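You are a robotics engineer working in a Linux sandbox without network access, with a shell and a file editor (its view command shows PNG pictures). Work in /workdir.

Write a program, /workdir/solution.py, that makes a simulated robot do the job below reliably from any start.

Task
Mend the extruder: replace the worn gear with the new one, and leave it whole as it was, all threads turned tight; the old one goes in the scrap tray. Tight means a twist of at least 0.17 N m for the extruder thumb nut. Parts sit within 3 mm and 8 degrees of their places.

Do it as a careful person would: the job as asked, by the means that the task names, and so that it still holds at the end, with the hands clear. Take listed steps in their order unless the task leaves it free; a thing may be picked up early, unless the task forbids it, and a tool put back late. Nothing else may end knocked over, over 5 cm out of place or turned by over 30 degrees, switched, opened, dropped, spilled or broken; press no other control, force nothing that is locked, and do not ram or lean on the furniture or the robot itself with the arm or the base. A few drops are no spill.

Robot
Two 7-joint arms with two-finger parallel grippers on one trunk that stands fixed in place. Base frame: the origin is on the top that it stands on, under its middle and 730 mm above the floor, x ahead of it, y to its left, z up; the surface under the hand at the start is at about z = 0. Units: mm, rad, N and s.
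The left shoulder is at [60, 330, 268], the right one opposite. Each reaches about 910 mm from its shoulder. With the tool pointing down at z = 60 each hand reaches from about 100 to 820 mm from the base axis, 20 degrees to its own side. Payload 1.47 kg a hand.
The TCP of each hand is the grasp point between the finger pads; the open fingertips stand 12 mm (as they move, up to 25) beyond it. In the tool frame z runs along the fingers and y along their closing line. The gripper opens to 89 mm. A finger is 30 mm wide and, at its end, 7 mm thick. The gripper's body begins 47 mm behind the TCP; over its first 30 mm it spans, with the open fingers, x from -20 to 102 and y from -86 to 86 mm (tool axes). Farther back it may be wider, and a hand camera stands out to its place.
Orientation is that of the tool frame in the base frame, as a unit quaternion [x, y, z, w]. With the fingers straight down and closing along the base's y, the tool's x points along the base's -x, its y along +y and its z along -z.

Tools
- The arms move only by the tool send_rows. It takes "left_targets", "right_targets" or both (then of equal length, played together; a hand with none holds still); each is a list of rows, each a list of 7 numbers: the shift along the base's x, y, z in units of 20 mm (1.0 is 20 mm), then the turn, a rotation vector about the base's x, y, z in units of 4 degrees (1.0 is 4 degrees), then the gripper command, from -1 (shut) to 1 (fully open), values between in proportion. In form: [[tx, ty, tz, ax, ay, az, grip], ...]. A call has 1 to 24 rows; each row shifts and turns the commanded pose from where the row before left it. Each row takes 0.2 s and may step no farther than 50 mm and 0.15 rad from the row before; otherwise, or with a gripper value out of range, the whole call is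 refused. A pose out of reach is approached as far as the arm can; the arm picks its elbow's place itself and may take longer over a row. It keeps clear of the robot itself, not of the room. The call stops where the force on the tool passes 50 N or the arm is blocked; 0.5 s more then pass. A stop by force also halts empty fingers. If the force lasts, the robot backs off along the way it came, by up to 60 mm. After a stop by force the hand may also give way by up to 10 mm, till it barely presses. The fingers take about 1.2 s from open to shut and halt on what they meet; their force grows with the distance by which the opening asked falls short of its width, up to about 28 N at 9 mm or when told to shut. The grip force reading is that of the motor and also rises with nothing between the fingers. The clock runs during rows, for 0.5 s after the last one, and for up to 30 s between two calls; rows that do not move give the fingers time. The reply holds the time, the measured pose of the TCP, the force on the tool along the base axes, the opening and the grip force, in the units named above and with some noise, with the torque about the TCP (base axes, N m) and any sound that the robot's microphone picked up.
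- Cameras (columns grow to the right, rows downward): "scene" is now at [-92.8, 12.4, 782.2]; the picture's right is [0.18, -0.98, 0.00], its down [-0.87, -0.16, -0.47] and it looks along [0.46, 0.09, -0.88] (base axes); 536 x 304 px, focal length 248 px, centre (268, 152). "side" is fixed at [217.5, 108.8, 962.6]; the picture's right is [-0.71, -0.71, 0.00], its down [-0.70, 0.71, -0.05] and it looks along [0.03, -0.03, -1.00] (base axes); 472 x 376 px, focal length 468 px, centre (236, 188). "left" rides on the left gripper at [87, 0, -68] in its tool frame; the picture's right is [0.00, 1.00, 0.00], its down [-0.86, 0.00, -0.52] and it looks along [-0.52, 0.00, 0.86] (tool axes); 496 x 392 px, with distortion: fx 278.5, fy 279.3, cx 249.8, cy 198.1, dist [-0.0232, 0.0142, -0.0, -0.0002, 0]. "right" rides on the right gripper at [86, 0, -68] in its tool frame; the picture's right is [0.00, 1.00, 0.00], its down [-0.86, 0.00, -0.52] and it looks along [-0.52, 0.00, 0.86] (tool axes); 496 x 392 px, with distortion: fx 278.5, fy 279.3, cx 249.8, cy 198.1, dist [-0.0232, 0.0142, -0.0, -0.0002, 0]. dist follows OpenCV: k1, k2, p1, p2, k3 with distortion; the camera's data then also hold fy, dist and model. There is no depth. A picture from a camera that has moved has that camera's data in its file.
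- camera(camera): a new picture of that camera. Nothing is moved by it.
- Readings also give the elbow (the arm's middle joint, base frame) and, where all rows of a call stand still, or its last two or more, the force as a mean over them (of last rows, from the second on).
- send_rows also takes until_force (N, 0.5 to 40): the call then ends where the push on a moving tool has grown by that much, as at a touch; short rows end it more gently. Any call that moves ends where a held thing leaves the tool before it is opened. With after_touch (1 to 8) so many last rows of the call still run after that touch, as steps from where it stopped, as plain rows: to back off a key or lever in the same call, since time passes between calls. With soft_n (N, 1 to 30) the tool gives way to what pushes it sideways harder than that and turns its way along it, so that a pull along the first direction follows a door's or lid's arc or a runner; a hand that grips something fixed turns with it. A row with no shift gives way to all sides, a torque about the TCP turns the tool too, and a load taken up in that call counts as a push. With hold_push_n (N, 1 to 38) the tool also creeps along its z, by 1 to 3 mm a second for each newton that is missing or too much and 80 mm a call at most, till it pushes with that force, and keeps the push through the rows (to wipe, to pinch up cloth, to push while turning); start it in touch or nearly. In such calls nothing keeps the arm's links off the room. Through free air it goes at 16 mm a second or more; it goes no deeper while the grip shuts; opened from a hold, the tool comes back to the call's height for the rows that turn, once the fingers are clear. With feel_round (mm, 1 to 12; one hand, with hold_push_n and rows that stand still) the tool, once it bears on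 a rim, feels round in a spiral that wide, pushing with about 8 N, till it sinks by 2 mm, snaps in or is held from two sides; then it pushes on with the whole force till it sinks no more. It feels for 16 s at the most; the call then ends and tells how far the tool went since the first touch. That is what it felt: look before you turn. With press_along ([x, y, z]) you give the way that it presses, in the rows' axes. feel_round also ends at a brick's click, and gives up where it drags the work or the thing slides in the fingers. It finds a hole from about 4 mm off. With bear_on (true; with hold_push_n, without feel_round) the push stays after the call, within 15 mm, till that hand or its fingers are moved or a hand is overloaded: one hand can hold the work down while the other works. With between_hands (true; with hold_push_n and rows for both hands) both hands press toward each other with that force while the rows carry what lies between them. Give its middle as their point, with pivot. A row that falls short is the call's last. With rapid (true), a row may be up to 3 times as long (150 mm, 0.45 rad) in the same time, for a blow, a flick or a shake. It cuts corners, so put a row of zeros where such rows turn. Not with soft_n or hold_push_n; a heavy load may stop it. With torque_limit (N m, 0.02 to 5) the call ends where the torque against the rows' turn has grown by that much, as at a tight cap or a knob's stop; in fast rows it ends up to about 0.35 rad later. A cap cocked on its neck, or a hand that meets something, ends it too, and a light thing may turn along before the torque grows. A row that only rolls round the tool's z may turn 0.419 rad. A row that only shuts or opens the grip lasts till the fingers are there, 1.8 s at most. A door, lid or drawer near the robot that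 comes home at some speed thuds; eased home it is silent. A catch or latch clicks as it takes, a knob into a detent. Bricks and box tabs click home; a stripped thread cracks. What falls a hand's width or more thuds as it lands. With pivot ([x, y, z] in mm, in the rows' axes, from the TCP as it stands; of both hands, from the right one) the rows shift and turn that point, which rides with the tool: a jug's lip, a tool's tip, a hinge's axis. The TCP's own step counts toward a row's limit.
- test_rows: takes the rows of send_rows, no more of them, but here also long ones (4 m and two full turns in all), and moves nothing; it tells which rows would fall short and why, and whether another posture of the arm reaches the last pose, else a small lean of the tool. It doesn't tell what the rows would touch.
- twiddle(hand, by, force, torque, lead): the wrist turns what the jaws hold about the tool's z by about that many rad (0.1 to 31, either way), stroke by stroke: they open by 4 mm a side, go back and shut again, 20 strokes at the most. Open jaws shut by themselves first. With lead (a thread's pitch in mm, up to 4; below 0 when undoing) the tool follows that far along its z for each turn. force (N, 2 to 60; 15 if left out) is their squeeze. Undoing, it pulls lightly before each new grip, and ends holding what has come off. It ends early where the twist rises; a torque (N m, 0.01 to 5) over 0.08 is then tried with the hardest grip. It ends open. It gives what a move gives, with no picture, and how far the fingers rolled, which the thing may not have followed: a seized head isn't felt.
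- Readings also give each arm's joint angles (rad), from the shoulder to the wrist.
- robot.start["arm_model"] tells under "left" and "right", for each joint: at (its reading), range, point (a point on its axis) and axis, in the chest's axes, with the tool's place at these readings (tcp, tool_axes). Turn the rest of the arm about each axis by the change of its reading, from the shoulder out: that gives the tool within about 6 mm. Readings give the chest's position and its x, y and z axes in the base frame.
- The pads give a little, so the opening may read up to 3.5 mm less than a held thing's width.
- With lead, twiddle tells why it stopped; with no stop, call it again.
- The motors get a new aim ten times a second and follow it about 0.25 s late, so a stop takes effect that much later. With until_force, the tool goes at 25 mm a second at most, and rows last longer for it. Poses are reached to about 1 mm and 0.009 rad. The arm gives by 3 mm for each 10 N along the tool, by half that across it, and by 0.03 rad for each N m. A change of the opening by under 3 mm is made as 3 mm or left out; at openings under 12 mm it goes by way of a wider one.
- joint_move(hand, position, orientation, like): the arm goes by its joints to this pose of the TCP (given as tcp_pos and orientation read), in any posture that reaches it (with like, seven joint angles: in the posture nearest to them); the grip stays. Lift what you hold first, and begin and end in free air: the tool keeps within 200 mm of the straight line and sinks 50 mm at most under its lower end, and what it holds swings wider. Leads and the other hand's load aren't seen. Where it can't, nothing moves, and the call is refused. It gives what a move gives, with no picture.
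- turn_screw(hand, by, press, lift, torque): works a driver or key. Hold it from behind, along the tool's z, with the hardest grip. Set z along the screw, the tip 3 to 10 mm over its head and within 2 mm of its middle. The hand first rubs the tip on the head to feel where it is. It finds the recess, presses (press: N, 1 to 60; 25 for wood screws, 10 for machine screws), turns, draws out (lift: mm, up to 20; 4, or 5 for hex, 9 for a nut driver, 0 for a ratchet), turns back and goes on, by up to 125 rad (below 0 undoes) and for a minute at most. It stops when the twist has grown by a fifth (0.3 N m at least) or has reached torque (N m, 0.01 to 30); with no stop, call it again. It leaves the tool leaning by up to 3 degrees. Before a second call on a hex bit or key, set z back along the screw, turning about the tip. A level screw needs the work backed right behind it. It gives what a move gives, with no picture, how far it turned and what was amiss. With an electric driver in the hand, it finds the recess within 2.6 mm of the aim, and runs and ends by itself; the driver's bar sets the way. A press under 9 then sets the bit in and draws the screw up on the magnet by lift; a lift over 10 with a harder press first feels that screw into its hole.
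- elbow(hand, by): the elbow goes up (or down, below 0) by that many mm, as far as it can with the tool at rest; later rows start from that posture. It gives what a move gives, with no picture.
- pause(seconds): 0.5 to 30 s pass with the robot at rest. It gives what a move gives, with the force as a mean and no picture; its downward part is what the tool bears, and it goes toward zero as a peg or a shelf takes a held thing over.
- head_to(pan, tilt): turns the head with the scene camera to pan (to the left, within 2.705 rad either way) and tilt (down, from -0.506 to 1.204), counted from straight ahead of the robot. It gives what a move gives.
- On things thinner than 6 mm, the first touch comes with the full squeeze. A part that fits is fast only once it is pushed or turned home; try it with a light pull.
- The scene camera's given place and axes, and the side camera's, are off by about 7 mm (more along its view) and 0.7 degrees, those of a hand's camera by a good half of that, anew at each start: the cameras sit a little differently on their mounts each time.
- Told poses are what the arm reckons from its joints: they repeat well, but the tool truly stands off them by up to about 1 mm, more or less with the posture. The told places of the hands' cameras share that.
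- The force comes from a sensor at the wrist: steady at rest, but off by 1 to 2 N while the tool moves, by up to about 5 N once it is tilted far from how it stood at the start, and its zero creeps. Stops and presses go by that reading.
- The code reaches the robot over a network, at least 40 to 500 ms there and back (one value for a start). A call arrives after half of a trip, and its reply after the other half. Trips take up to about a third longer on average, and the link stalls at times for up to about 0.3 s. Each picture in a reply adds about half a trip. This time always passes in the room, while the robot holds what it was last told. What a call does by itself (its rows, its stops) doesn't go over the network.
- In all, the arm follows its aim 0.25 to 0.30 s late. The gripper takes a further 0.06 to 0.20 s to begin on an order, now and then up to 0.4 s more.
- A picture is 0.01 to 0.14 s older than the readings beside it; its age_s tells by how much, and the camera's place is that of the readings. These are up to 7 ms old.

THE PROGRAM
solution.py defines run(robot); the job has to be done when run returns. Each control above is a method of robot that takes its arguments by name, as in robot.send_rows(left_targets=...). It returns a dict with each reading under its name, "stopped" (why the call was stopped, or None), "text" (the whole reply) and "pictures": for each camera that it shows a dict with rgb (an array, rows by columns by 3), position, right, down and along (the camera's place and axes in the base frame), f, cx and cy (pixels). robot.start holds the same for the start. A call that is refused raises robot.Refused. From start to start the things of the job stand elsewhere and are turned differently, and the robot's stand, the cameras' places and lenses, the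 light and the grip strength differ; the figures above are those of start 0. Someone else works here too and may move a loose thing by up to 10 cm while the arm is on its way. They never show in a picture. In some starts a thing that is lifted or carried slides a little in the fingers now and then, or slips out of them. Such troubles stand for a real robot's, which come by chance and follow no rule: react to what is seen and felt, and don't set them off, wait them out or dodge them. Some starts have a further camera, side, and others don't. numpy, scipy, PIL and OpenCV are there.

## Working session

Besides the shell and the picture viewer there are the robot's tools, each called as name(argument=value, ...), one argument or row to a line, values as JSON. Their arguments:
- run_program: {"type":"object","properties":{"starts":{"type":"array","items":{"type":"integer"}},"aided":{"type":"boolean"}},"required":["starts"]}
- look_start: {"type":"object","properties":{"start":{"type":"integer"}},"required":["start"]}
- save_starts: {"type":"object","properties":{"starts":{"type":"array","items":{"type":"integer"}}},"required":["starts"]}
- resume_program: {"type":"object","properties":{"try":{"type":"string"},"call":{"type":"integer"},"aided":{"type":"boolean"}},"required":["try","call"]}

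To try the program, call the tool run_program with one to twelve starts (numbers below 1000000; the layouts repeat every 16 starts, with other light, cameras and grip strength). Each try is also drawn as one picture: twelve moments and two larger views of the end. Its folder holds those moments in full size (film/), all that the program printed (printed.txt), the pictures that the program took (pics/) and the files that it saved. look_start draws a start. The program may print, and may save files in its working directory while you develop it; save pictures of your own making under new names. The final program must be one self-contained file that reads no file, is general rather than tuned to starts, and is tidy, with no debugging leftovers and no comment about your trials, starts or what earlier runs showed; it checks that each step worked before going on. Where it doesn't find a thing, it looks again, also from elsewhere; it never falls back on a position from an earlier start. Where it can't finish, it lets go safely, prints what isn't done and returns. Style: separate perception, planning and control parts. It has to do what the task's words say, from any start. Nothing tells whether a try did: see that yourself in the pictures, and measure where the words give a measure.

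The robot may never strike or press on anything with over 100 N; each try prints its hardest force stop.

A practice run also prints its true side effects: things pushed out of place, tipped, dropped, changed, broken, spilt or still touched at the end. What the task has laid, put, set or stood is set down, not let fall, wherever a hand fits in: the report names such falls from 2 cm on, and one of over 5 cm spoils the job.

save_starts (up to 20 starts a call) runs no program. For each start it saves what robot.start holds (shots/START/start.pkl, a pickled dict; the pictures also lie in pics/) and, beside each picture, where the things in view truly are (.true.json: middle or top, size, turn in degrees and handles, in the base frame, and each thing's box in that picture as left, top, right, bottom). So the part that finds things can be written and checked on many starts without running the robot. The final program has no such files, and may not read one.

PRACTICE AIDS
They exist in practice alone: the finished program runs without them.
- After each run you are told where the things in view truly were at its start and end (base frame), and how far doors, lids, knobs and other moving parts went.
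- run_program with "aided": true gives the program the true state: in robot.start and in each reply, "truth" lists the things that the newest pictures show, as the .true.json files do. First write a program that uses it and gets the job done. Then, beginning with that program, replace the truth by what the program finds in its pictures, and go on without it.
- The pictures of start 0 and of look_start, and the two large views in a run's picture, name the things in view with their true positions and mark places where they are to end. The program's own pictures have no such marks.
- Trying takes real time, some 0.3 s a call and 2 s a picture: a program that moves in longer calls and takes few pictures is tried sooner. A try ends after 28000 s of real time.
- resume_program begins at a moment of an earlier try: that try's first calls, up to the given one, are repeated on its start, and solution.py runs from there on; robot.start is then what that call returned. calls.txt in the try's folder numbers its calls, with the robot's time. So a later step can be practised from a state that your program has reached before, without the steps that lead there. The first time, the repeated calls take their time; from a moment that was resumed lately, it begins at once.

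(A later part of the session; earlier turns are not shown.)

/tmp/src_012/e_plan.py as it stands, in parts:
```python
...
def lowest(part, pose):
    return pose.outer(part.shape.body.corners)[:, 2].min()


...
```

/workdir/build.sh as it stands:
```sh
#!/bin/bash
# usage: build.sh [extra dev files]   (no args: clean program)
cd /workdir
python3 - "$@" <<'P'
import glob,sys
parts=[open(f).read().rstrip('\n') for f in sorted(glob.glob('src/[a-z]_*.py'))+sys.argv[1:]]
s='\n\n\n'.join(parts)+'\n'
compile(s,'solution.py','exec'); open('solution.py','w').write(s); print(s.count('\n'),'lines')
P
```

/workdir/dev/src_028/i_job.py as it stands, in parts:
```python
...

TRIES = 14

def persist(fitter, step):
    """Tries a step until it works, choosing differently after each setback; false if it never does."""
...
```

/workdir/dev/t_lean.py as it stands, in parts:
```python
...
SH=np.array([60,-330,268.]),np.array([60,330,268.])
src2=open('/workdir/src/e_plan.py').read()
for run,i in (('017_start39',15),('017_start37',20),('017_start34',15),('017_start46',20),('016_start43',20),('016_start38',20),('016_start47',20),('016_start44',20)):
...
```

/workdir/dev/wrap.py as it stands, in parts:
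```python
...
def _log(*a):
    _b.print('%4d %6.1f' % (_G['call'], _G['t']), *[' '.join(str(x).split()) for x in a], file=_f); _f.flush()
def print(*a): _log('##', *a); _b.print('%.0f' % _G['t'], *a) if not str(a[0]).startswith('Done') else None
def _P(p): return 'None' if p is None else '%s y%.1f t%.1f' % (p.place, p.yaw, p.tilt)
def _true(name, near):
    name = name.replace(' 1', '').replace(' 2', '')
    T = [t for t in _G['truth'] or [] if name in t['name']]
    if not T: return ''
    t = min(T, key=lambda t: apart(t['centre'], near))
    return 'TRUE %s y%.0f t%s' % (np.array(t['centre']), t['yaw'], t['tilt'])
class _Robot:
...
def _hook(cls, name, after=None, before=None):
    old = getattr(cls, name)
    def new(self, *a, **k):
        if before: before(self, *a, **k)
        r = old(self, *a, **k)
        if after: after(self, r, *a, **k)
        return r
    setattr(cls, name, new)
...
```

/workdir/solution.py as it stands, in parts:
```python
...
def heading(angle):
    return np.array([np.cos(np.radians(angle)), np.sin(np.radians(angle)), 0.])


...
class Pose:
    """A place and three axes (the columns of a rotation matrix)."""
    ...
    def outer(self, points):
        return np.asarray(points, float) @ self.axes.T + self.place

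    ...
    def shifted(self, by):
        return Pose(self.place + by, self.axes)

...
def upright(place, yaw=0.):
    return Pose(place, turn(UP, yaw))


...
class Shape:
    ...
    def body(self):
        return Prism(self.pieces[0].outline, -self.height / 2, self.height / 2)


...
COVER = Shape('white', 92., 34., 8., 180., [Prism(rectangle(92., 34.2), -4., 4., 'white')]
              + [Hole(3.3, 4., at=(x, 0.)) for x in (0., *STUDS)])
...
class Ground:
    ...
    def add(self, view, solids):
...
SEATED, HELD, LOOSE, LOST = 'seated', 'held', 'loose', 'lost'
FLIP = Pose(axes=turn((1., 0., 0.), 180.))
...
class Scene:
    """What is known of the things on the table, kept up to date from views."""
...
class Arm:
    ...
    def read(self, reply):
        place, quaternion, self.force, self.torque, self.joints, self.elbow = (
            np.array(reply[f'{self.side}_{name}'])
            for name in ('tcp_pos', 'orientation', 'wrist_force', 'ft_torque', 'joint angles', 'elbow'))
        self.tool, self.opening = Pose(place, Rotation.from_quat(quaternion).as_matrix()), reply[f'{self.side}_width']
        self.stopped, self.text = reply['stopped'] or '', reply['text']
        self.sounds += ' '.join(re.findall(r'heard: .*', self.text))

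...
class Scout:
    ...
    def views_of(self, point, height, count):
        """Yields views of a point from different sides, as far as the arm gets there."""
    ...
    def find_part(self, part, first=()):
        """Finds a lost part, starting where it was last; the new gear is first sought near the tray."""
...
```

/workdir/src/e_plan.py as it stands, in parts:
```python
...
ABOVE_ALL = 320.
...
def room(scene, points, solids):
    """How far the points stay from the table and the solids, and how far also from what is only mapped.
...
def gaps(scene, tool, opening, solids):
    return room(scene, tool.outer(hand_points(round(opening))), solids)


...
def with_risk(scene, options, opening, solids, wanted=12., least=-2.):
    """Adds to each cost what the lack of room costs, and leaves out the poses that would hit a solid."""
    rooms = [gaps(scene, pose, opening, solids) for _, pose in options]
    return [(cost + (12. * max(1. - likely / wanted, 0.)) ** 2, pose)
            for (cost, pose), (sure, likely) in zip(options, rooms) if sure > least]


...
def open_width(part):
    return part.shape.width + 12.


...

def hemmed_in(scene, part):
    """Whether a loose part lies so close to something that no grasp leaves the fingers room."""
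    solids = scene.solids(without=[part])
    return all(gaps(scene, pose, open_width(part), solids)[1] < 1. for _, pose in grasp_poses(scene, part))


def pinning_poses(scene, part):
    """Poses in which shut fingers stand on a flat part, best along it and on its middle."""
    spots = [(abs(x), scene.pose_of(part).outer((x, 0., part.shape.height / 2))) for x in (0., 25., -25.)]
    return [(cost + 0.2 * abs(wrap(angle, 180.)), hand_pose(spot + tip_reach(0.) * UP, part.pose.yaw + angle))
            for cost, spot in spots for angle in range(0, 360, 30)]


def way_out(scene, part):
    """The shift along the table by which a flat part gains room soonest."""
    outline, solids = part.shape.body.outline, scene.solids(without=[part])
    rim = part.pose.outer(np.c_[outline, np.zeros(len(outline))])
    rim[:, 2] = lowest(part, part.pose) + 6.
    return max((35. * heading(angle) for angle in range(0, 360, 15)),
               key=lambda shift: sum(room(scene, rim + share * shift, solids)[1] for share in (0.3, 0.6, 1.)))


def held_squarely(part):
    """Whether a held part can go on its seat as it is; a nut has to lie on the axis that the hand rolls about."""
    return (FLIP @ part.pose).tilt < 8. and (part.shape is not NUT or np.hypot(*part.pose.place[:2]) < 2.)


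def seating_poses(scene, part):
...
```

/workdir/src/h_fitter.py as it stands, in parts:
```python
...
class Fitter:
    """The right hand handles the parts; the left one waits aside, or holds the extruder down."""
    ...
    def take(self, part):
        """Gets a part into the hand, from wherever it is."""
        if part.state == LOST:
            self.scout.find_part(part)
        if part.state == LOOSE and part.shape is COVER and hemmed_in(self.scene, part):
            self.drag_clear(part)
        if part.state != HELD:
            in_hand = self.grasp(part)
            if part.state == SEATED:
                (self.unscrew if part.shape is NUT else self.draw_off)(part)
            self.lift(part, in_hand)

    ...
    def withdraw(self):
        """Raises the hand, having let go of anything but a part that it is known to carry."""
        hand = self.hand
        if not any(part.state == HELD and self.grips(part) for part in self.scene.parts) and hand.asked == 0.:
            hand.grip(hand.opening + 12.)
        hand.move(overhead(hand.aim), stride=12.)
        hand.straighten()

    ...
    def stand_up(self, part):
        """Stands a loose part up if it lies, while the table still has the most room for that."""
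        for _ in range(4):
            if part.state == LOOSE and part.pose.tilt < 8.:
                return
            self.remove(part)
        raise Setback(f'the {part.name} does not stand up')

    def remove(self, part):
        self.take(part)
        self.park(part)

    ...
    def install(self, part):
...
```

View /workdir/runs/029_start140/film.png

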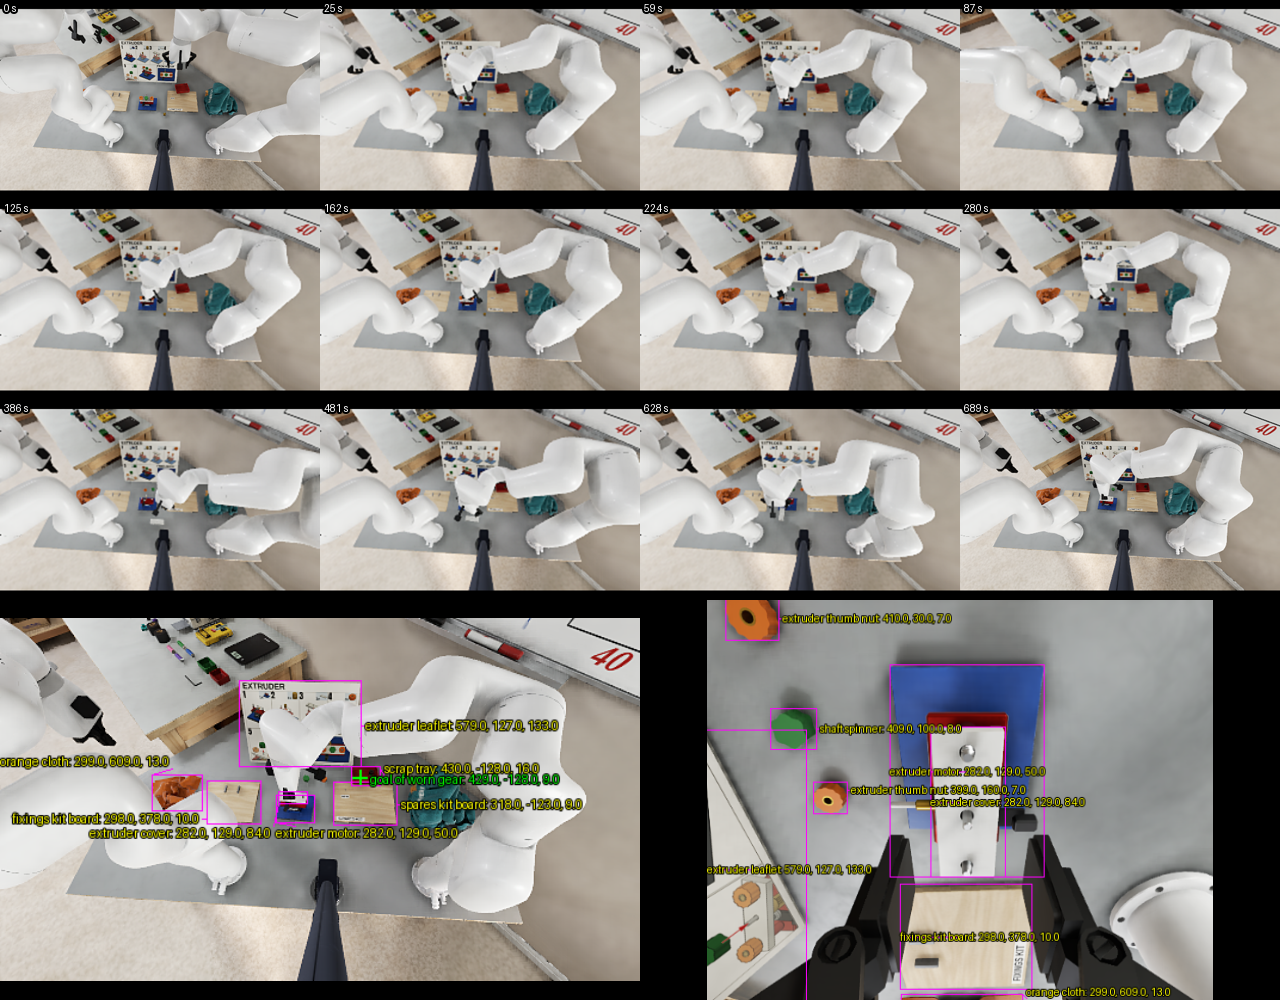

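```bash
cd /workdir; grep -v '  ? ' runs/029_start140/log.txt | cut -c1-190 | grep -v -E 'look [0-9]|sightings' | sed -n '176,240p'; grep -c leant runs/029_start140/log.txt
```

```text
 167  641.5 > r 1 [0. 0. 0.] r0  = [197.8 161.2 36.1] y-0 l0.1 q-118 F [-0.5 -0.1 -0.2] T0.01 w34.1 
 168  641.5 level cover 0.69/151 [ -0.1 -0.5 -22.5] y-179.4 t11.5
 168  641.5 outline cover 0.99/151 [ -1. -0.4 -24.4] y-179.4 t10.7 change [ 0.4 -0.1 -2.1] y-0.0 t1.2 TRUE [196. 162. 12.] y0 t10
 169  644.6 > r 10 [ 0. 0. 114.] r0  = [197.7 161.1 149.9] y-0 l0.3 q-111 F [-0.1 -0.1 -0.4] T0.01 w34.1 
 171  647.9 > r 8 [ -23.1 -191.8 0. ] r0  = [174.7 -30.7 150.1] y0 l11.8 q-112 F [ 0.1 -0.3 -0.4] T0.00 w34.1 
 171  647.9 travel r [174.4 -30.5 26.3] y0 l11 cost 166 +1 of 340 q [100. -24. -37.] sw -69
 173  649.7 > r 4 [ 0. 0. -101.7] r0  = [174.9 -31.1 47.7] y0 l11.7 q-128 F [-0.2 -0.3 -0.9] T0.01 w34.1 
 173  649.7 * set_down cover held rise 0.00 TRUE [169. -31. 25.] y0 t7
 174  652.0 > r 14 [ -0.5 0.6 -34. ] r0 {'until': 3.0} = [174.4 -30.1 32.5] y0 l11.7 q-133 F [-0.3 -0.3 -0.6] T0.01 w34.1 stopped in row 8: touch;
 174  652.0 height 6.2 off [0. 0.4]
 175  653.1 > r 1 [0. 0. 0.] r0  = [174.5 -30.1 32.5] y0 l11.7 q-133 F [-0.4 -0.3 -0.3] T0.01 w46.3 
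 176  654.6 > r 4 [ 0. 0. 35.] r0  = [173.5 -30.2 68.4] y0 l11.7 q-122 F [-0.3 -0.2 -0.3] T0.01 w46.3 
 177  654.6 loose cover True 0.99/184 [169.4 -29.7 4. ] y1.0 t0.0 TRUE [168. -30. 4.] y0 t0
 177  654.6 * grasp cover loose rise 0.00 TRUE [168. -30. 4.] y0 t0
 178  655.8 > r 1 [0. 0. 0.] r0  = [173.7 -30.2 68.1] y0 l11.7 q-122 F [-0.4 -0.2 -0.3] T0.01 w46.3 
 180  659.1 > r 12 [-4.8 0.5 82.5] r-179  = [169.5 -29.8 150.3] y-179 l0.2 q67 F [-0.2 -0.2 0.1] T0.02 w46.3 
 180  659.1 travel r [169.4 -29.7 26.5] y-179 l0 cost 0 +9 of 10 q [ 65. -24. 5.] sw 11
 181  659.1 loose cover True 0.94/184 [166.4 -30.4 4. ] y1.0 t0.0 TRUE [168. -30. 4.] y0 t0
 182  661.1 > r 5 [ 0.9 -0.5 -98.3] r0  = [169.8 -30.8 51.8] y-179 l0.3 q67 F [-0.2 -0.3 0. ] T0.01 w46.3 
 183  661.1 loose cover True 0.92/184 [166.9 -30.8 4. ] y1.0 t0.0 TRUE [168. -30. 4.] y0 t0
 184  662.7 > r 3 [ 1.1 0.1 -5. ] r-0  = [171.5 -30.3 47.4] y-179 l0.1 q67 F [-0.2 -0.2 0. ] T0.01 w46.3 
 185  664.8 > r 7 [ -0.6 -0.4 -16.2] r0 {'until': 4.0} = [171.1 -30.9 31. ] y-179 l0.1 q68 F [-0.2 -0.1 -0.1] T0.01 w46.3 
 185  664.8 height 0.5 off [ 0.2 -0.2]
 186  665.9 > r 2 [-0.2 0.2 -4. ] r0 {'until': 4.0} = [170.8 -30.4 27.1] y-179 l0.1 q68 F [-0.2 0. -0.1] T0.01 w46.3 
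 186  665.9 height 0.6 off [-0.1 0.3]
 187  667.3 > r 1 [0. 0. 0.] r0  = [170.7 -30.4 27.2] y-179 l0.1 q68 F [-0.5 -0.4 0.2] T0.02 w34.1 
 188  667.3 level cover 0.87/152 [ -3.9 -0.5 -23.1] y0.5 t0.1
 188  667.3 outline cover 0.95/151 [ -4.9 -0.5 -24. ] y0.6 t0.2 change [-1. 0. -0.9] y0.1 t0.1 TRUE [168. -30. 4.] y1 t0
 189  670.5 > r 11 [ 0. 0. 123.5] r0  = [170.5 -30.5 150.7] y-179 l0.2 q66 F [-0.3 -0.9 -0.5] T0.01 w34.1 
 189  670.5 ## 3 end on base True
 189  670.5 * offer cover held rise 0.00 TRUE [168. -31. 127.] y1 t0
 191  673.2 > r 9 [106.8 152.9 0. ] r-91  = [277.6 122.3 150.4] y-270 l0.3 q154 F [-0.3 -0.2 -0.3] T0.01 w34.1 
 191  673.2 travel r [277.3 122.6 107.1] y90 l0 cost 0 +0 of 2 q [66. 11. -1.] sw 1
 192  673.2 ext True 1.00/153 [281.9 129.5 0. ] y-92.2 t0.0 TRUE [282. 129. 50.] y-93 t0
 192  673.2 outline cover 0.97/151 [ -4.9 -0.6 -24.3] y0.6 t0.5 change [ 0. -0.1 -0.3] y-0.0 t0.5 TRUE [277. 125. 127.] y-90 t0
 193  674.5 > r 1 [ 4.6 3.3 -14.9] r-3  = [282.2 125.1 135.7] y88 l0.1 q156 F [-0.2 -0.3 -0.6] T0.00 w34.1 
 194  674.5 ext True 1.00/159 [281.7 129.9 0. ] y-92.0 t0.0 TRUE [282. 129. 50.] y-93 t0
 194  674.5 outline cover 0.97/151 [ -4.8 -0.6 -24.3] y0.6 t0.4 change [ 0.1 -0.1 -0.3] y-0.0 t0.4 TRUE [282. 128. 112.] y-92 t0
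 195  676.1 > r 3 [-0.2 0.9 -5. ] r0  = [282.2 126.5 130.4] y88 l0.1 q156 F [-0.4 -0.2 -0.4] T0.02 w34.1 
 196  677.8 > r 12 [ -0.2 -0.5 -29. ] r0 {'until': 4.0} = [281.4 126.5 122.5] y88 l0.2 q156 F [-0.2 -0.2 -0.3] T0.01 w34.1 stopped in row 5: touch;
 196  677.8 height 15.4 off [-0.6 0.5]
 197  682.9 > r 3 [0. 0. 0.] r0 {'hold_': 8.0, 'feel_': 4.0} = [281.9 125.4 107.2] y88 l0.4 q155 F [ 0. -0.2 0.4] T0.01 w34.1 the right tool went since the first touch: [0.4, -1.2, -6.1] | s
 198  684.1 > r 3 [ 0. 0. -6.1] r0 {'until': 4.0} = [282. 125.7 107.2] y88 l0.4 q155 F [-0.5 -0.5 0.6] T0.02 w34.1 stopped in row 3: touch;
 198  684.1 height 0.1 off [0.1 0.3]
 199  685.5 > r 4 [-0.1 -0.3 -5. ] r0 {'until': 6.0} = [282.4 126.3 106.9] y88 l0.4 q155 F [-0.4 -0.6 0.6] T0.01 w34.1 stopped in row 4: touch;
 199  685.5 height -0.3 off [0.5 0.9]
 200  686.8 > r 1 [0. 0. 0.] r0  = [282.4 126.3 106.8] y88 l0.4 q155 F [-0.3 -0.3 -0.1] T0.01 w46.3 
 201  688.3 > r 4 [ 0. 0. 43.] r0  = [281.8 125.6 150.5] y88 l0.5 q155 F [-0.5 -0.2 -0.1] T0.01 w46.3 
 202  688.3 ext True 0.99/196 [281.8 130.2 0. ] y-92.2 t0.0 TRUE [282. 129. 50.] y-93 t0
 202  688.3 rise cover -0.1 1.00/108 TRUE [282. 129. 84.] y-92 t0
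 202  688.3 ## 4 fit True
0
```

```bash
cd /workdir; grep -h -E "left the tool|not between the fingers" runs/0{17,18,22,23,26,27,28}_*/printed.txt /dev/null | wc -l; for f in runs/0{12,17,18,22,23,26,27,28}_*/printed.txt; do if grep -q -E "left the tool|not between the fingers" $f; then echo "$f: $(grep -A1 -E 'left the tool|not between the fingers' $f | grep -v Setback | grep -v '^--' | head -2 | tr '\n' ' ' | cut -c1-110) [$(grep -c Setback $f)]"; fi; done
```

```text
17
runs/017_start42/printed.txt: 704 The extruder is mended.  [1]
runs/017_start46/printed.txt: 755 The extruder is mended.  [1]
runs/018_start60/printed.txt: The thumb nut 1 is tight at 0.26 N m.  [2]
runs/022_start49/printed.txt: Done: fit the new gear.  [1]
runs/023_start64/printed.txt:  [3]
runs/023_start67/printed.txt: Done: put the worn gear in the scrap tray.  [1]
runs/023_start95/printed.txt: Done: fit the cover.  [4]
runs/026_start108/printed.txt: 527 The thumb nut 1 is tight at 0.24 N m.  [1]
runs/026_start98/printed.txt:  [2]
runs/027_start130/printed.txt: Done: put the worn gear in the scrap tray.  [1]
runs/027_start133/printed.txt:  [2]
runs/027_start140/printed.txt: Done: put the worn gear in the scrap tray.  [8]
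runs/028_start140/printed.txt:  [14]
runs/028_start149/printed.txt: Done: fit the cover.  [2]
runs/028_start150/printed.txt:  [2]
```

```bash
cd /workdir; python3 - <<'E'
p='src/e_plan.py'; s=open(p).read()
a=s.index('def hemmed_in'); b=s.index('def pinning_poses')
s=s[:a]+'''def grasp_room(scene, part, shift=0.):
    """The most room that any grasp of a loose part leaves the hand, if the part is shifted by that much."""
    solids = scene.solids(without=[part])
    return max(gaps(scene, pose.shifted(shift), open_width(part), solids)[1] for _, pose in grasp_poses(scene, part))


'''+s[b:]
a=s.index('def way_out'); b=s.index('def held_squarely')
s=s[:a]+'''def way_out(scene, part):
    """The shift along the table that gets a flat part clear soonest and leaves room to grasp it."""
    outline, solids = part.shape.body.outline, scene.solids(without=[part])
    rim = part.pose.outer(np.c_[outline, np.zeros(len(outline))])
    rim[:, 2] = lowest(part, part.pose) + 6.

    def merit(shift):
        on_the_way = [room(scene, rim + share * shift, solids)[1] for share in (0.3, 0.6, 1.)]
        return np.mean(on_the_way) + grasp_room(scene, part, shift)

    return max((40. * heading(angle) for angle in range(0, 360, 15)), key=merit)


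'''+s[b:]
open(p,'w').write(s)
p='src/h_fitter.py'; s=open(p).read()
s=s.replace("part.shape is COVER and hemmed_in(self.scene, part):","part.shape is COVER and grasp_room(self.scene, part) < 1.:")
open(p,'w').write(s)
E
cat > dev/t_way.py <<'E'
exec(open('/workdir/dev/dv.py').read())
sc=Scene(); sc.extruder=upright((279,127,0),-90); sc.tray=upright((430,-128,20),-90)
for p in sc.parts: p.state=LOST
c=sc.cover; c.state=LOOSE
for x,y,yaw in ((204,84,-92),(209,127,90),(175,127,90),(349,127,90),(279,42,0),(279,212,5),(250,35,20),(345,60,45),(370,-128,90),(160,127,90)):
    c.pose=upright((x,y,4),yaw); t=time.time(); w=way_out(sc,c)
    print((x,y,yaw),'room %.1f'%grasp_room(sc,c),w.round(),'then %.1f'%grasp_room(sc,c,w),len(with_risk(sc,pinning_poses(sc,c),0.,sc.solids(without=[c]))),'%.1fs'%(time.time()-t))
E
python3 dev/t_way.py
cat > dev/t_flip.py <<'E'
# ---- dev only: resume from 028_start140 call 325
def _job(robot):
    fitter = Fitter(robot); sc = fitter.scene
    fitter.hand.asked = 89.
    sc.extruder = upright((277.3, 126.8, 0.), -89.5); sc.tray = upright((430, -128, 20), -90.)
    sc.correction = Pose((-2.13, 2.94, 4.71), Rotation.from_rotvec((0.221, -0.346, -0.302), degrees=True).as_matrix())
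    sc.new.state = SEATED
    sc.worn.state, sc.worn.pose = LOOSE, upright((430, -128, 23))
    for p, at in ((sc.spinner, (409, 100, 7.5)), (sc.nuts[0], (410, 30, 6.5)), (sc.nuts[1], (399, 160, 6.5))): p.state, p.pose = LOOSE, upright(at)
    sc.cover.state, sc.cover.pose = LOOSE, upright((204, 84, 4), -92.)
    for v in fitter.scout.views_of(sc.extruder.place, ABOVE_ALL, 3): sc.ground.add(v, sc.solids())
    print('cover', persist(fitter, lambda: fitter.install(sc.cover)))
    global grasp_poses, set_down_poses
    gp, sp = grasp_poses, set_down_poses
    def flipped(part):
        import copy; q = copy.copy(part); q.pose = part.pose @ FLIP; return q
    def as_flipped(scene, part, *a):
        keep = part.pose; part.pose = keep @ FLIP
        try: return (sp if a else gp)(scene, part, *a)
        finally: part.pose = keep
    for part in (sc.nuts[0], sc.spinner):
        part.state = LOST; fitter.scout.find_part(part)
        grasp_poses = set_down_poses = as_flipped
        for i in range(3):
            try: fitter.remove(part)
            except Setback as e: print('turning over:', e); fitter.withdraw()
            print('over', part.name, part.state, _P(part.pose), _true(part.name, part.pose.place))
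            if part.state == LOOSE and part.pose.tilt > 160: break
        grasp_poses, set_down_poses = gp, sp
        print('back', part.name, persist(fitter, lambda: fitter.stand_up(part)), _P(part.pose), _true(part.name, part.pose.place))
_run = _job
_hook(Fitter, 'drag_clear', before=lambda s, p: _log('* drag', _P(p.pose), _true(p.name, p.pose.place)))
_hook(Fitter, 'park', lambda s, r, p: print('parked', p.name, _P(p.pose), _true(p.name, p.pose.place)))
E
sed -i 's/^TRIES = 14/TRIES = 14/' src/i_job.py; ./build.sh dev/wrap.py dev/t_flip.py; sed -i 's/^TRIES = 14/TRIES = 2/' solution.py
```

```text
(204, 84, -92) room -4.3 [-40.   0.   0.] then 12.7 33 0.8s
(209, 127, 90) room -4.3 [-35. -20.   0.] then 12.7 27 0.7s
(175, 127, 90) room -2.5 [-35.  20.   0.] then 12.7 35 0.6s
(349, 127, 90) room -4.3 [ 35. -20.   0.] then 10.0 30 0.7s
(279, 42, 0) room -4.3 [ -0. -40.   0.] then 11.1 36 0.7s
(279, 212, 5) room -4.3 [ 0. 40.  0.] then 10.9 36 0.9s
(250, 35, 20) room -3.9 [ -0. -40.   0.] then 12.7 35 0.7s
(345, 60, 45) room -4.3 [ 28. -28.   0.] then 12.7 36 0.6s
(370, -128, 90) room -0.8 [-40.   0.   0.] then 12.7 36 0.6s
(160, 127, 90) room -0.6 [-20.  35.   0.] then 12.7 36 0.6s
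2075 lines
```

resume_program(
  try="028_start140",
  call=325,
  aided=true,
)

```text
start 140: the program ran to its end; ended at 852 s after 353 calls; force stops 0; side effects: none; picture: runs/030_start140/film.png
truly, at the start (base frame, mm): extruder motor middle [279.0, 127.0, 50.0], turned -90.0 degrees; new gear middle [203.0, 1.0, 10.0], turned 116.0 degrees; extruder cover middle [279.0, 127.0, 84.0], turned -90.0 degrees; extruder thumb nut middle [279.0, 163.0, 94.0], turned -90.0 degrees; extruder thumb nut middle [279.0, 91.0, 94.0], turned -90.0 degrees; shaft spinner middle [279.0, 127.0, 98.0], turned -90.0 degrees; scrap top [421.0, -125.0, 11.0], turned 101.0 degrees; scrap tray middle [422.0, -125.0, 17.0], turned 101.0 degrees; spares kit board middle [318.0, -123.0, 9.0], turned -90.0 degrees; extruder leaflet middle [579.0, 127.0, 133.0], turned -90.0 degrees; fixings kit board middle [298.0, 378.0, 10.0], turned -90.0 degrees; teal t-shirt middle [317.0, -378.0, 42.0], its own corners (two of the hem, then the upper outer ends) [[222.0, -388.0, 2.0], [338.0, -365.0, 1.0], [222.0, -452.0, 10.0], [240.0, -314.0, 3.0]], the middle of its top edge [401.0, -430.0, 10.0], 11% lying open; red parts tray middle [827.0, 502.0, 143.0], turned -135.0 degrees; orange cloth middle [299.0, 609.0, 13.0], its own corners [[205.0, 715.0, 1.0], [213.0, 515.0, 1.0], [399.0, 520.0, 1.0], [372.0, 700.0, 8.0]], 40% lying open; hex key middle [820.0, 622.0, 133.0], turned -135.0 degrees
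truly, at the end (base frame, mm): extruder motor middle [278.0, 127.0, 50.0], turned -90.0 degrees; new gear middle [279.0, 127.0, 68.0], turned 59.0 degrees; extruder cover middle [279.0, 127.0, 84.0], turned -90.0 degrees; extruder thumb nut middle [399.0, 160.0, 7.0], turned -35.0 degrees; extruder thumb nut middle [189.0, -19.0, 7.0], turned -92.0 degrees; shaft spinner middle [270.0, 88.0, 26.0], turned 99.0 degrees; worn gear middle [441.0, -153.0, 18.0], turned -103.0 degrees; scrap top [430.0, -128.0, 9.0], turned 93.0 degrees; orange cloth middle [299.0, 609.0, 13.0], its own corners [[205.0, 715.0, 1.0], [213.0, 515.0, 1.0], [399.0, 520.0, 1.0], [372.0, 700.0, 8.0]], 40% lying open; spares kit board middle [318.0, -123.0, 9.0], turned -90.0 degrees; fixings kit board middle [298.0, 378.0, 10.0], turned -90.0 degrees; scrap tray middle [430.0, -128.0, 16.0], turned 93.0 degrees; extruder leaflet middle [579.0, 127.0, 133.0], turned -90.0 degrees
502 cover True
569 parked thumb nut 1 [197.8 -73.9  15.5] y-149.9 t180.0 TRUE [199. -74.   7.] y-106 t0
569 over thumb nut 1 loose [197.8 -73.9  15.5] y-149.9 t180.0 TRUE [199. -74.   7.] y-106 t0
583 Setback: the thumb nut 1 is not between the fingers.
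622 parked thumb nut 1 [191.5 -19.8   6.5] y-1.4 t0.0 TRUE [189. -19.   7.] y-92 t0
622 back thumb nut 1 True [191.5 -19.8   6.5] y-1.4 t0.0 TRUE [189. -19.   7.] y-92 t0
687 parked spinner [ 189.6 -114.1   13. ] y-123.3 t89.1 TRUE [ 190. -114.   12.] y57 t90
687 over spinner loose [ 189.6 -114.1   13. ] y-123.3 t89.1 TRUE [ 190. -114.   12.] y57 t90
714 turning over: the right hand was stopped on its way (stopped in row 3 (right hand): the held thing left the tool; the commanded pose is now the measured one)
715 over spinner lost [386.6  43.2 130. ] y-130.7 t89.0 TRUE [270.  88.  26.] y99 t90
764 turning over: the spinner is nowhere to be seen
764 over spinner lost [386.6  43.2 130. ] y-130.7 t89.0 TRUE [270.  88.  26.] y99 t90
807 Setback: the spinner is nowhere to be seen.
851 Setback: the spinner is nowhere to be seen.
851 back spinner False [386.6  43.2 130. ] y-130.7 t89.0 TRUE [270.  88.  26.] y99 t90
cpu 37 calls 353 pics 88
```

```bash
cd /workdir; grep -v '  ? ' runs/030_start140/log.txt | cut -c1-200 | awk '$2>520 && $2<735' | grep -E 'identify|loose|level|outline|\* |##|height|travel.* l[1-9]|left the|sightings spinner|rise' | head -70
```

```text
  78  522.7 height -0.7 off [ 1. -0.2]
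  79  523.8 height 0.2 off [-0.6 -0.1]
  81  525.3 level thumb nut 1 1.00/76 [-11.1 -0. -22. ] y-79.5 t0.3
  81  525.3 outline thumb nut 1 1.00/76 [-10.6 -0. -21.5] y-79.1 t0.3 change [0.1 0.5 0.5] y0.4 t0.1 TRUE [409. 30. 7.] y41 t0
  93  542.8 travel r [181.9 -45.9 32.3] y-240 l68 cost 114 +0 of 330 q [48. 33. 48.] sw -26
  95  546.3 * set_down thumb nut 1 held rise 0.00 TRUE [190. -61. 38.] y-132 t68
  96  549.4 height -2.5 off [-0.5 1. ]
  99  552.0 loose thumb nut 1 False 0.04/108 [189.6 -59. 11.4] y-146.4 t68.1 TRUE [199. -74. 7.] y-106 t0
 115  568.7 identify thumb nut 1 [198. -76. 12.] True [197.8 -73.9 15.5] y-149.9 t180.0 TRUE [199. -74. 7.] y-106 t0
 115  568.7 ## parked thumb nut 1 [197.8 -73.9 15.5] y-149.9 t180.0 TRUE [199. -74. 7.] y-106 t0
 115  568.7 ## over thumb nut 1 loose [197.8 -73.9 15.5] y-149.9 t180.0 TRUE [199. -74. 7.] y-106 t0
 115  568.7 * grasp thumb nut 1 loose rise 0.00 TRUE [199. -74. 7.] y-106 t0
 119  574.5 loose thumb nut 1 True 0.99/108 [198.8 -72.7 15.5] y-151.5 t180.0 TRUE [199. -74. 7.] y-106 t0
 121  576.6 loose thumb nut 1 True 0.82/108 [199.7 -71.8 15.5] y-171.3 t180.0 TRUE [199. -74. 7.] y-106 t0
 123  580.5 height 0.3 off [ 0.3 -0. ]
 124  581.6 height -0.1 off [-1.1 -0.3]
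 125  583.0 ## Setback: the thumb nut 1 is not between the fingers.
 137  595.7 identify thumb nut 1 [198. -74. 12.] True [198. -74.1 6.5] y-4.6 t0.0 TRUE [198. -74. 7.] y-106 t0
 137  595.7 * grasp thumb nut 1 loose rise 0.00 TRUE [198. -74. 7.] y-106 t0
 141  600.7 loose thumb nut 1 True 1.00/108 [199.4 -74.6 6.5] y-9.2 t0.0 TRUE [198. -74. 7.] y-106 t0
 143  602.7 loose thumb nut 1 True 1.00/108 [200. -74.7 6.5] y-13.8 t0.0 TRUE [198. -74. 7.] y-106 t0
 145  606.5 height 0.1 off [-0.2 -0.3]
 146  607.6 height -0.4 off [-0.1 -0.1]
 148  609.1 level thumb nut 1 1.00/73 [ 0.8 0.1 -22.6] y179.2 t0.5
 148  609.1 outline thumb nut 1 1.00/73 [ 0.6 0. -22.9] y179.1 t1.6 change [ 0.2 0. -0.3] y-0.1 t1.1 TRUE [198. -74. 7.] y-106 t0
 153  616.1 * set_down thumb nut 1 held rise 0.00 TRUE [190. -20. 27.] y-92 t0
 154  618.9 height 1.2 off [0. 0.2]
 157  621.6 loose thumb nut 1 True 0.99/108 [191.5 -19.8 6.5] y-1.4 t0.0 TRUE [189. -19. 7.] y-92 t0
 157  621.6 ## parked thumb nut 1 [191.5 -19.8 6.5] y-1.4 t0.0 TRUE [189. -19. 7.] y-92 t0
 157  621.6 ## back thumb nut 1 True [191.5 -19.8 6.5] y-1.4 t0.0 TRUE [189. -19. 7.] y-92 t0
 162  627.7 sightings spinner [[410, 100]]
 165  630.2 sightings spinner [[410, 98]]
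 170  635.2 sightings spinner [[408, 100]]
 170  635.2 sightings spinner [[408, 100]]
 170  635.2 sightings spinner [[410, 98]]
 170  635.2 identify spinner [410. 100. 12.] True [409.4 99.5 12. ] y28.6 t0.0 TRUE [409. 100. 8.] y-91 t0
 170  635.2 * grasp spinner loose rise 0.00 TRUE [409. 100. 8.] y-91 t0
 174  640.5 loose spinner True 0.98/66 [409.6 99.1 12. ] y28.9 t0.0 TRUE [409. 100. 8.] y-91 t0
 176  642.4 loose spinner True 0.98/66 [410.1 98.4 12. ] y28.9 t0.0 TRUE [409. 100. 8.] y-91 t0
 178  646.5 height -0.6 off [-0.2 0.3]
 179  647.5 height -0.2 off [ 0.5 -0.1]
 181  648.8 level spinner 0.49/37 [ -7.8 0.7 -20.6] y105.8 t0.1
 189  661.2 travel r [ 203.4 -117.8 29.9] y-30 l68 cost 139 +0 of 319 q [ 34. 3. -18.] sw -40
 191  664.8 * set_down spinner held rise 0.00 TRUE [ 187. -109. 32.] y92 t68
 192  667.3 height 3.8 off [ 0.6 -0.4]
 195  670.1 loose spinner False 0.62/66 [ 190.6 -110.5 17.2] y-120.3 t67.7 TRUE [ 190. -114. 12.] y57 t90
 204  680.4 sightings spinner [[190, -116]]
 207  682.9 sightings spinner [[188, -114]]
 212  687.0 sightings spinner [[192, -116]]
 212  687.0 sightings spinner [[192, -116]]
 212  687.0 sightings spinner [[188, -114]]
 212  687.0 identify spinner [ 190. -116. 12.] True [ 189.6 -114.1 13. ] y-123.3 t89.1 TRUE [ 190. -114. 12.] y57 t90
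 212  687.0 ## parked spinner [ 189.6 -114.1 13. ] y-123.3 t89.1 TRUE [ 190. -114. 12.] y57 t90
 212  687.0 ## over spinner loose [ 189.6 -114.1 13. ] y-123.3 t89.1 TRUE [ 190. -114. 12.] y57 t90
 212  687.0 * grasp spinner loose rise 0.00 TRUE [ 190. -114. 12.] y57 t90
 221  697.6 loose spinner True 0.76/85 [ 188.3 -113.2 12.8] y-121.8 t88.6 TRUE [ 190. -114. 12.] y57 t90
 223  699.6 loose spinner True 0.70/90 [ 188.4 -113.8 12.5] y-122.1 t89.1 TRUE [ 190. -114. 12.] y57 t90
 225  703.9 height 0.4 off [0.2 0.2]
 226  705.0 height 0.2 off [-0.1 0.5]
 228  706.5 level spinner 0.58/60 [-10.4 -0.1 -20.5] y-89.0 t89.0
 232  713.8 > r 3 [99.5 78.6 0. ] r-4  = [394.7 36.3 150.5] y-222 l0.5 q93 F [-0.2 -0.1 -0.1] T0.01 w0.0 stopped in row 3: the held thing left the tool; the commanded pose is now the measured one
 232  713.8 ## turning over: the right hand was stopped on its way (stopped in row 3 (right hand): the held thing left the tool; the commanded pose is now the measured one)
 233  715.1 ## over spinner lost [386.6 43.2 130. ] y-130.7 t89.0 TRUE [270. 88. 26.] y99 t90
 237  718.9 sightings spinner [[258, 90]]
 240  723.0 sightings spinner [[262, 82]]
 243  725.9 sightings spinner [[262, 76]]
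 243  725.9 sightings spinner [[262, 76]]
 243  725.9 sightings spinner [[262, 82]]
 243  725.9 identify spinner [258. 90. 12.] False [386.6 43.2 130. ] y-130.7 t89.0 TRUE [270. 88. 26.] y99 t90
 246  731.1 sightings spinner [[278, 92]]
```

View /workdir/runs/030_start140/film.png

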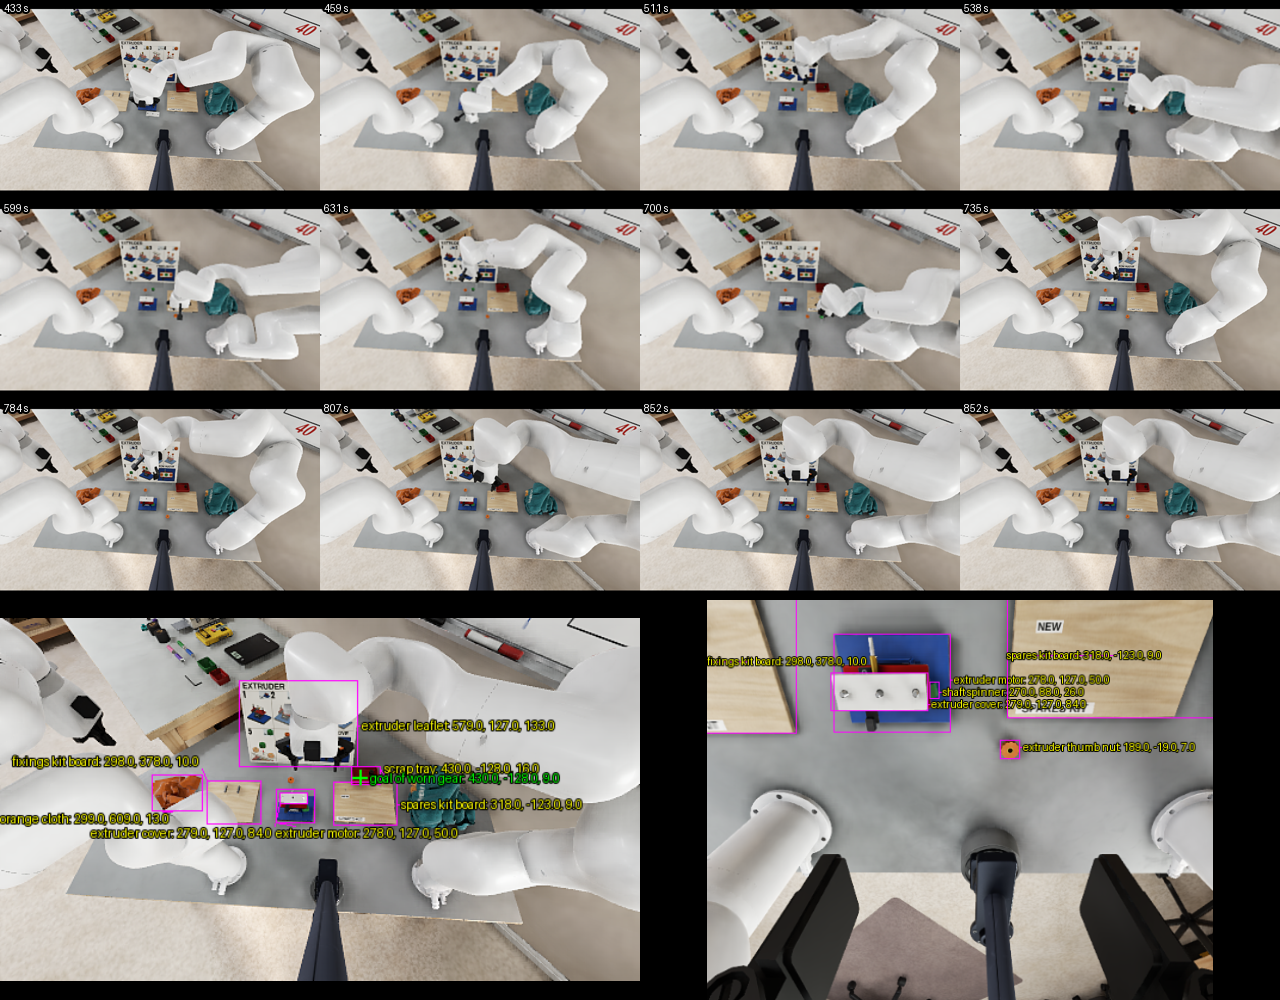

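```bash
cd /workdir; ./build.sh dev/wrap.py; (timeout 500 python3 dev/mock.py lying=1 pull=20 drop=6 2>&1 | tail -4 | cut -c1-250); ./build.sh; awk 'length>120' solution.py | wc -l; python3 -m pyflakes solution.py 2>&1 | head; diff dev/solution_028.py solution.py; cp solution.py dev/solution_031.py; rm -rf dev/src_031; cp -r src dev/src_031
```

```text
2040 lines
599 The thumb nut 2 is tight at 0.24 N m.
627 The extruder is mended.
cpu 30 calls 516 pics 92
[('spinner', 'seated', 0), ('thumb nut 1', 'seated', np.float64(-0.01)), ('thumb nut 2', 'seated', np.float64(-0.01)), ('cover', 'seated', 0.0), ('worn gear', 'loose', 0.0), ('new gear', 'seated', 0.0)] 627.8000000000042
1952 lines
0
python3.13: No module named pyflakes
1040a1041,1066
> def grasp_room(scene, part, shift=0.):
>     """The most room that any grasp of a loose part leaves the hand, if the part is shifted by that much."""
>     solids = scene.solids(without=[part])
>     return max(gaps(scene, pose.shifted(shift), open_width(part), solids)[1] for _, pose in grasp_poses(scene, part))
> 
> 
> def pinning_poses(scene, part):
>     """Poses in which shut fingers stand on a flat part, best along it and on its middle."""
>     spots = [(abs(x), scene.pose_of(part).outer((x, 0., part.shape.height / 2))) for x in (0., 25., -25.)]
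>     return [(cost + 0.2 * abs(wrap(angle, 180.)), hand_pose(spot + tip_reach(0.) * UP, part.pose.yaw + angle))
>             for cost, spot in spots for angle in range(0, 360, 30)]
> 
> 
> def way_out(scene, part):
>     """The shift along the table that gets a flat part clear soonest and leaves room to grasp it."""
>     outline, solids = part.shape.body.outline, scene.solids(without=[part])
>     rim = part.pose.outer(np.c_[outline, np.zeros(len(outline))])
>     rim[:, 2] = lowest(part, part.pose) + 6.
> 
>     def merit(shift):
>         on_the_way = [room(scene, rim + share * shift, solids)[1] for share in (0.3, 0.6, 1.)]
>         return np.mean(on_the_way) + grasp_room(scene, part, shift)
> 
>     return max((40. * heading(angle) for angle in range(0, 360, 15)), key=merit)
> 
> 
1600a1627,1638
>     def drag_clear(self, part):
>         """Draws a flat part out into the open, with the shut fingertips pressed on top of it."""
>         hand = self.hand
>         hand.grip(0.)
>         goal = self.approach(part, pinning_poses, self.scout.watch, 14.)
>         if not -5. < self.lower(goal, 7., 3., 1.5) < 9.:
>             raise Setback(f'the fingertips did not meet the {part.name}')
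>         shift = way_out(self.scene, part)
>         part.state, part.pose = LOST, part.pose.shifted(shift)
>         hand.send([hand.aim] * 3 + hand.way([hand.aim.shifted(shift)], 2.5), hold_push_n=5.)
>         self.scout.find_part(part)
> 
1604a1643,1644
>         if part.state == LOOSE and part.shape is COVER and grasp_room(self.scene, part) < 1.:
>             self.drag_clear(part)
```

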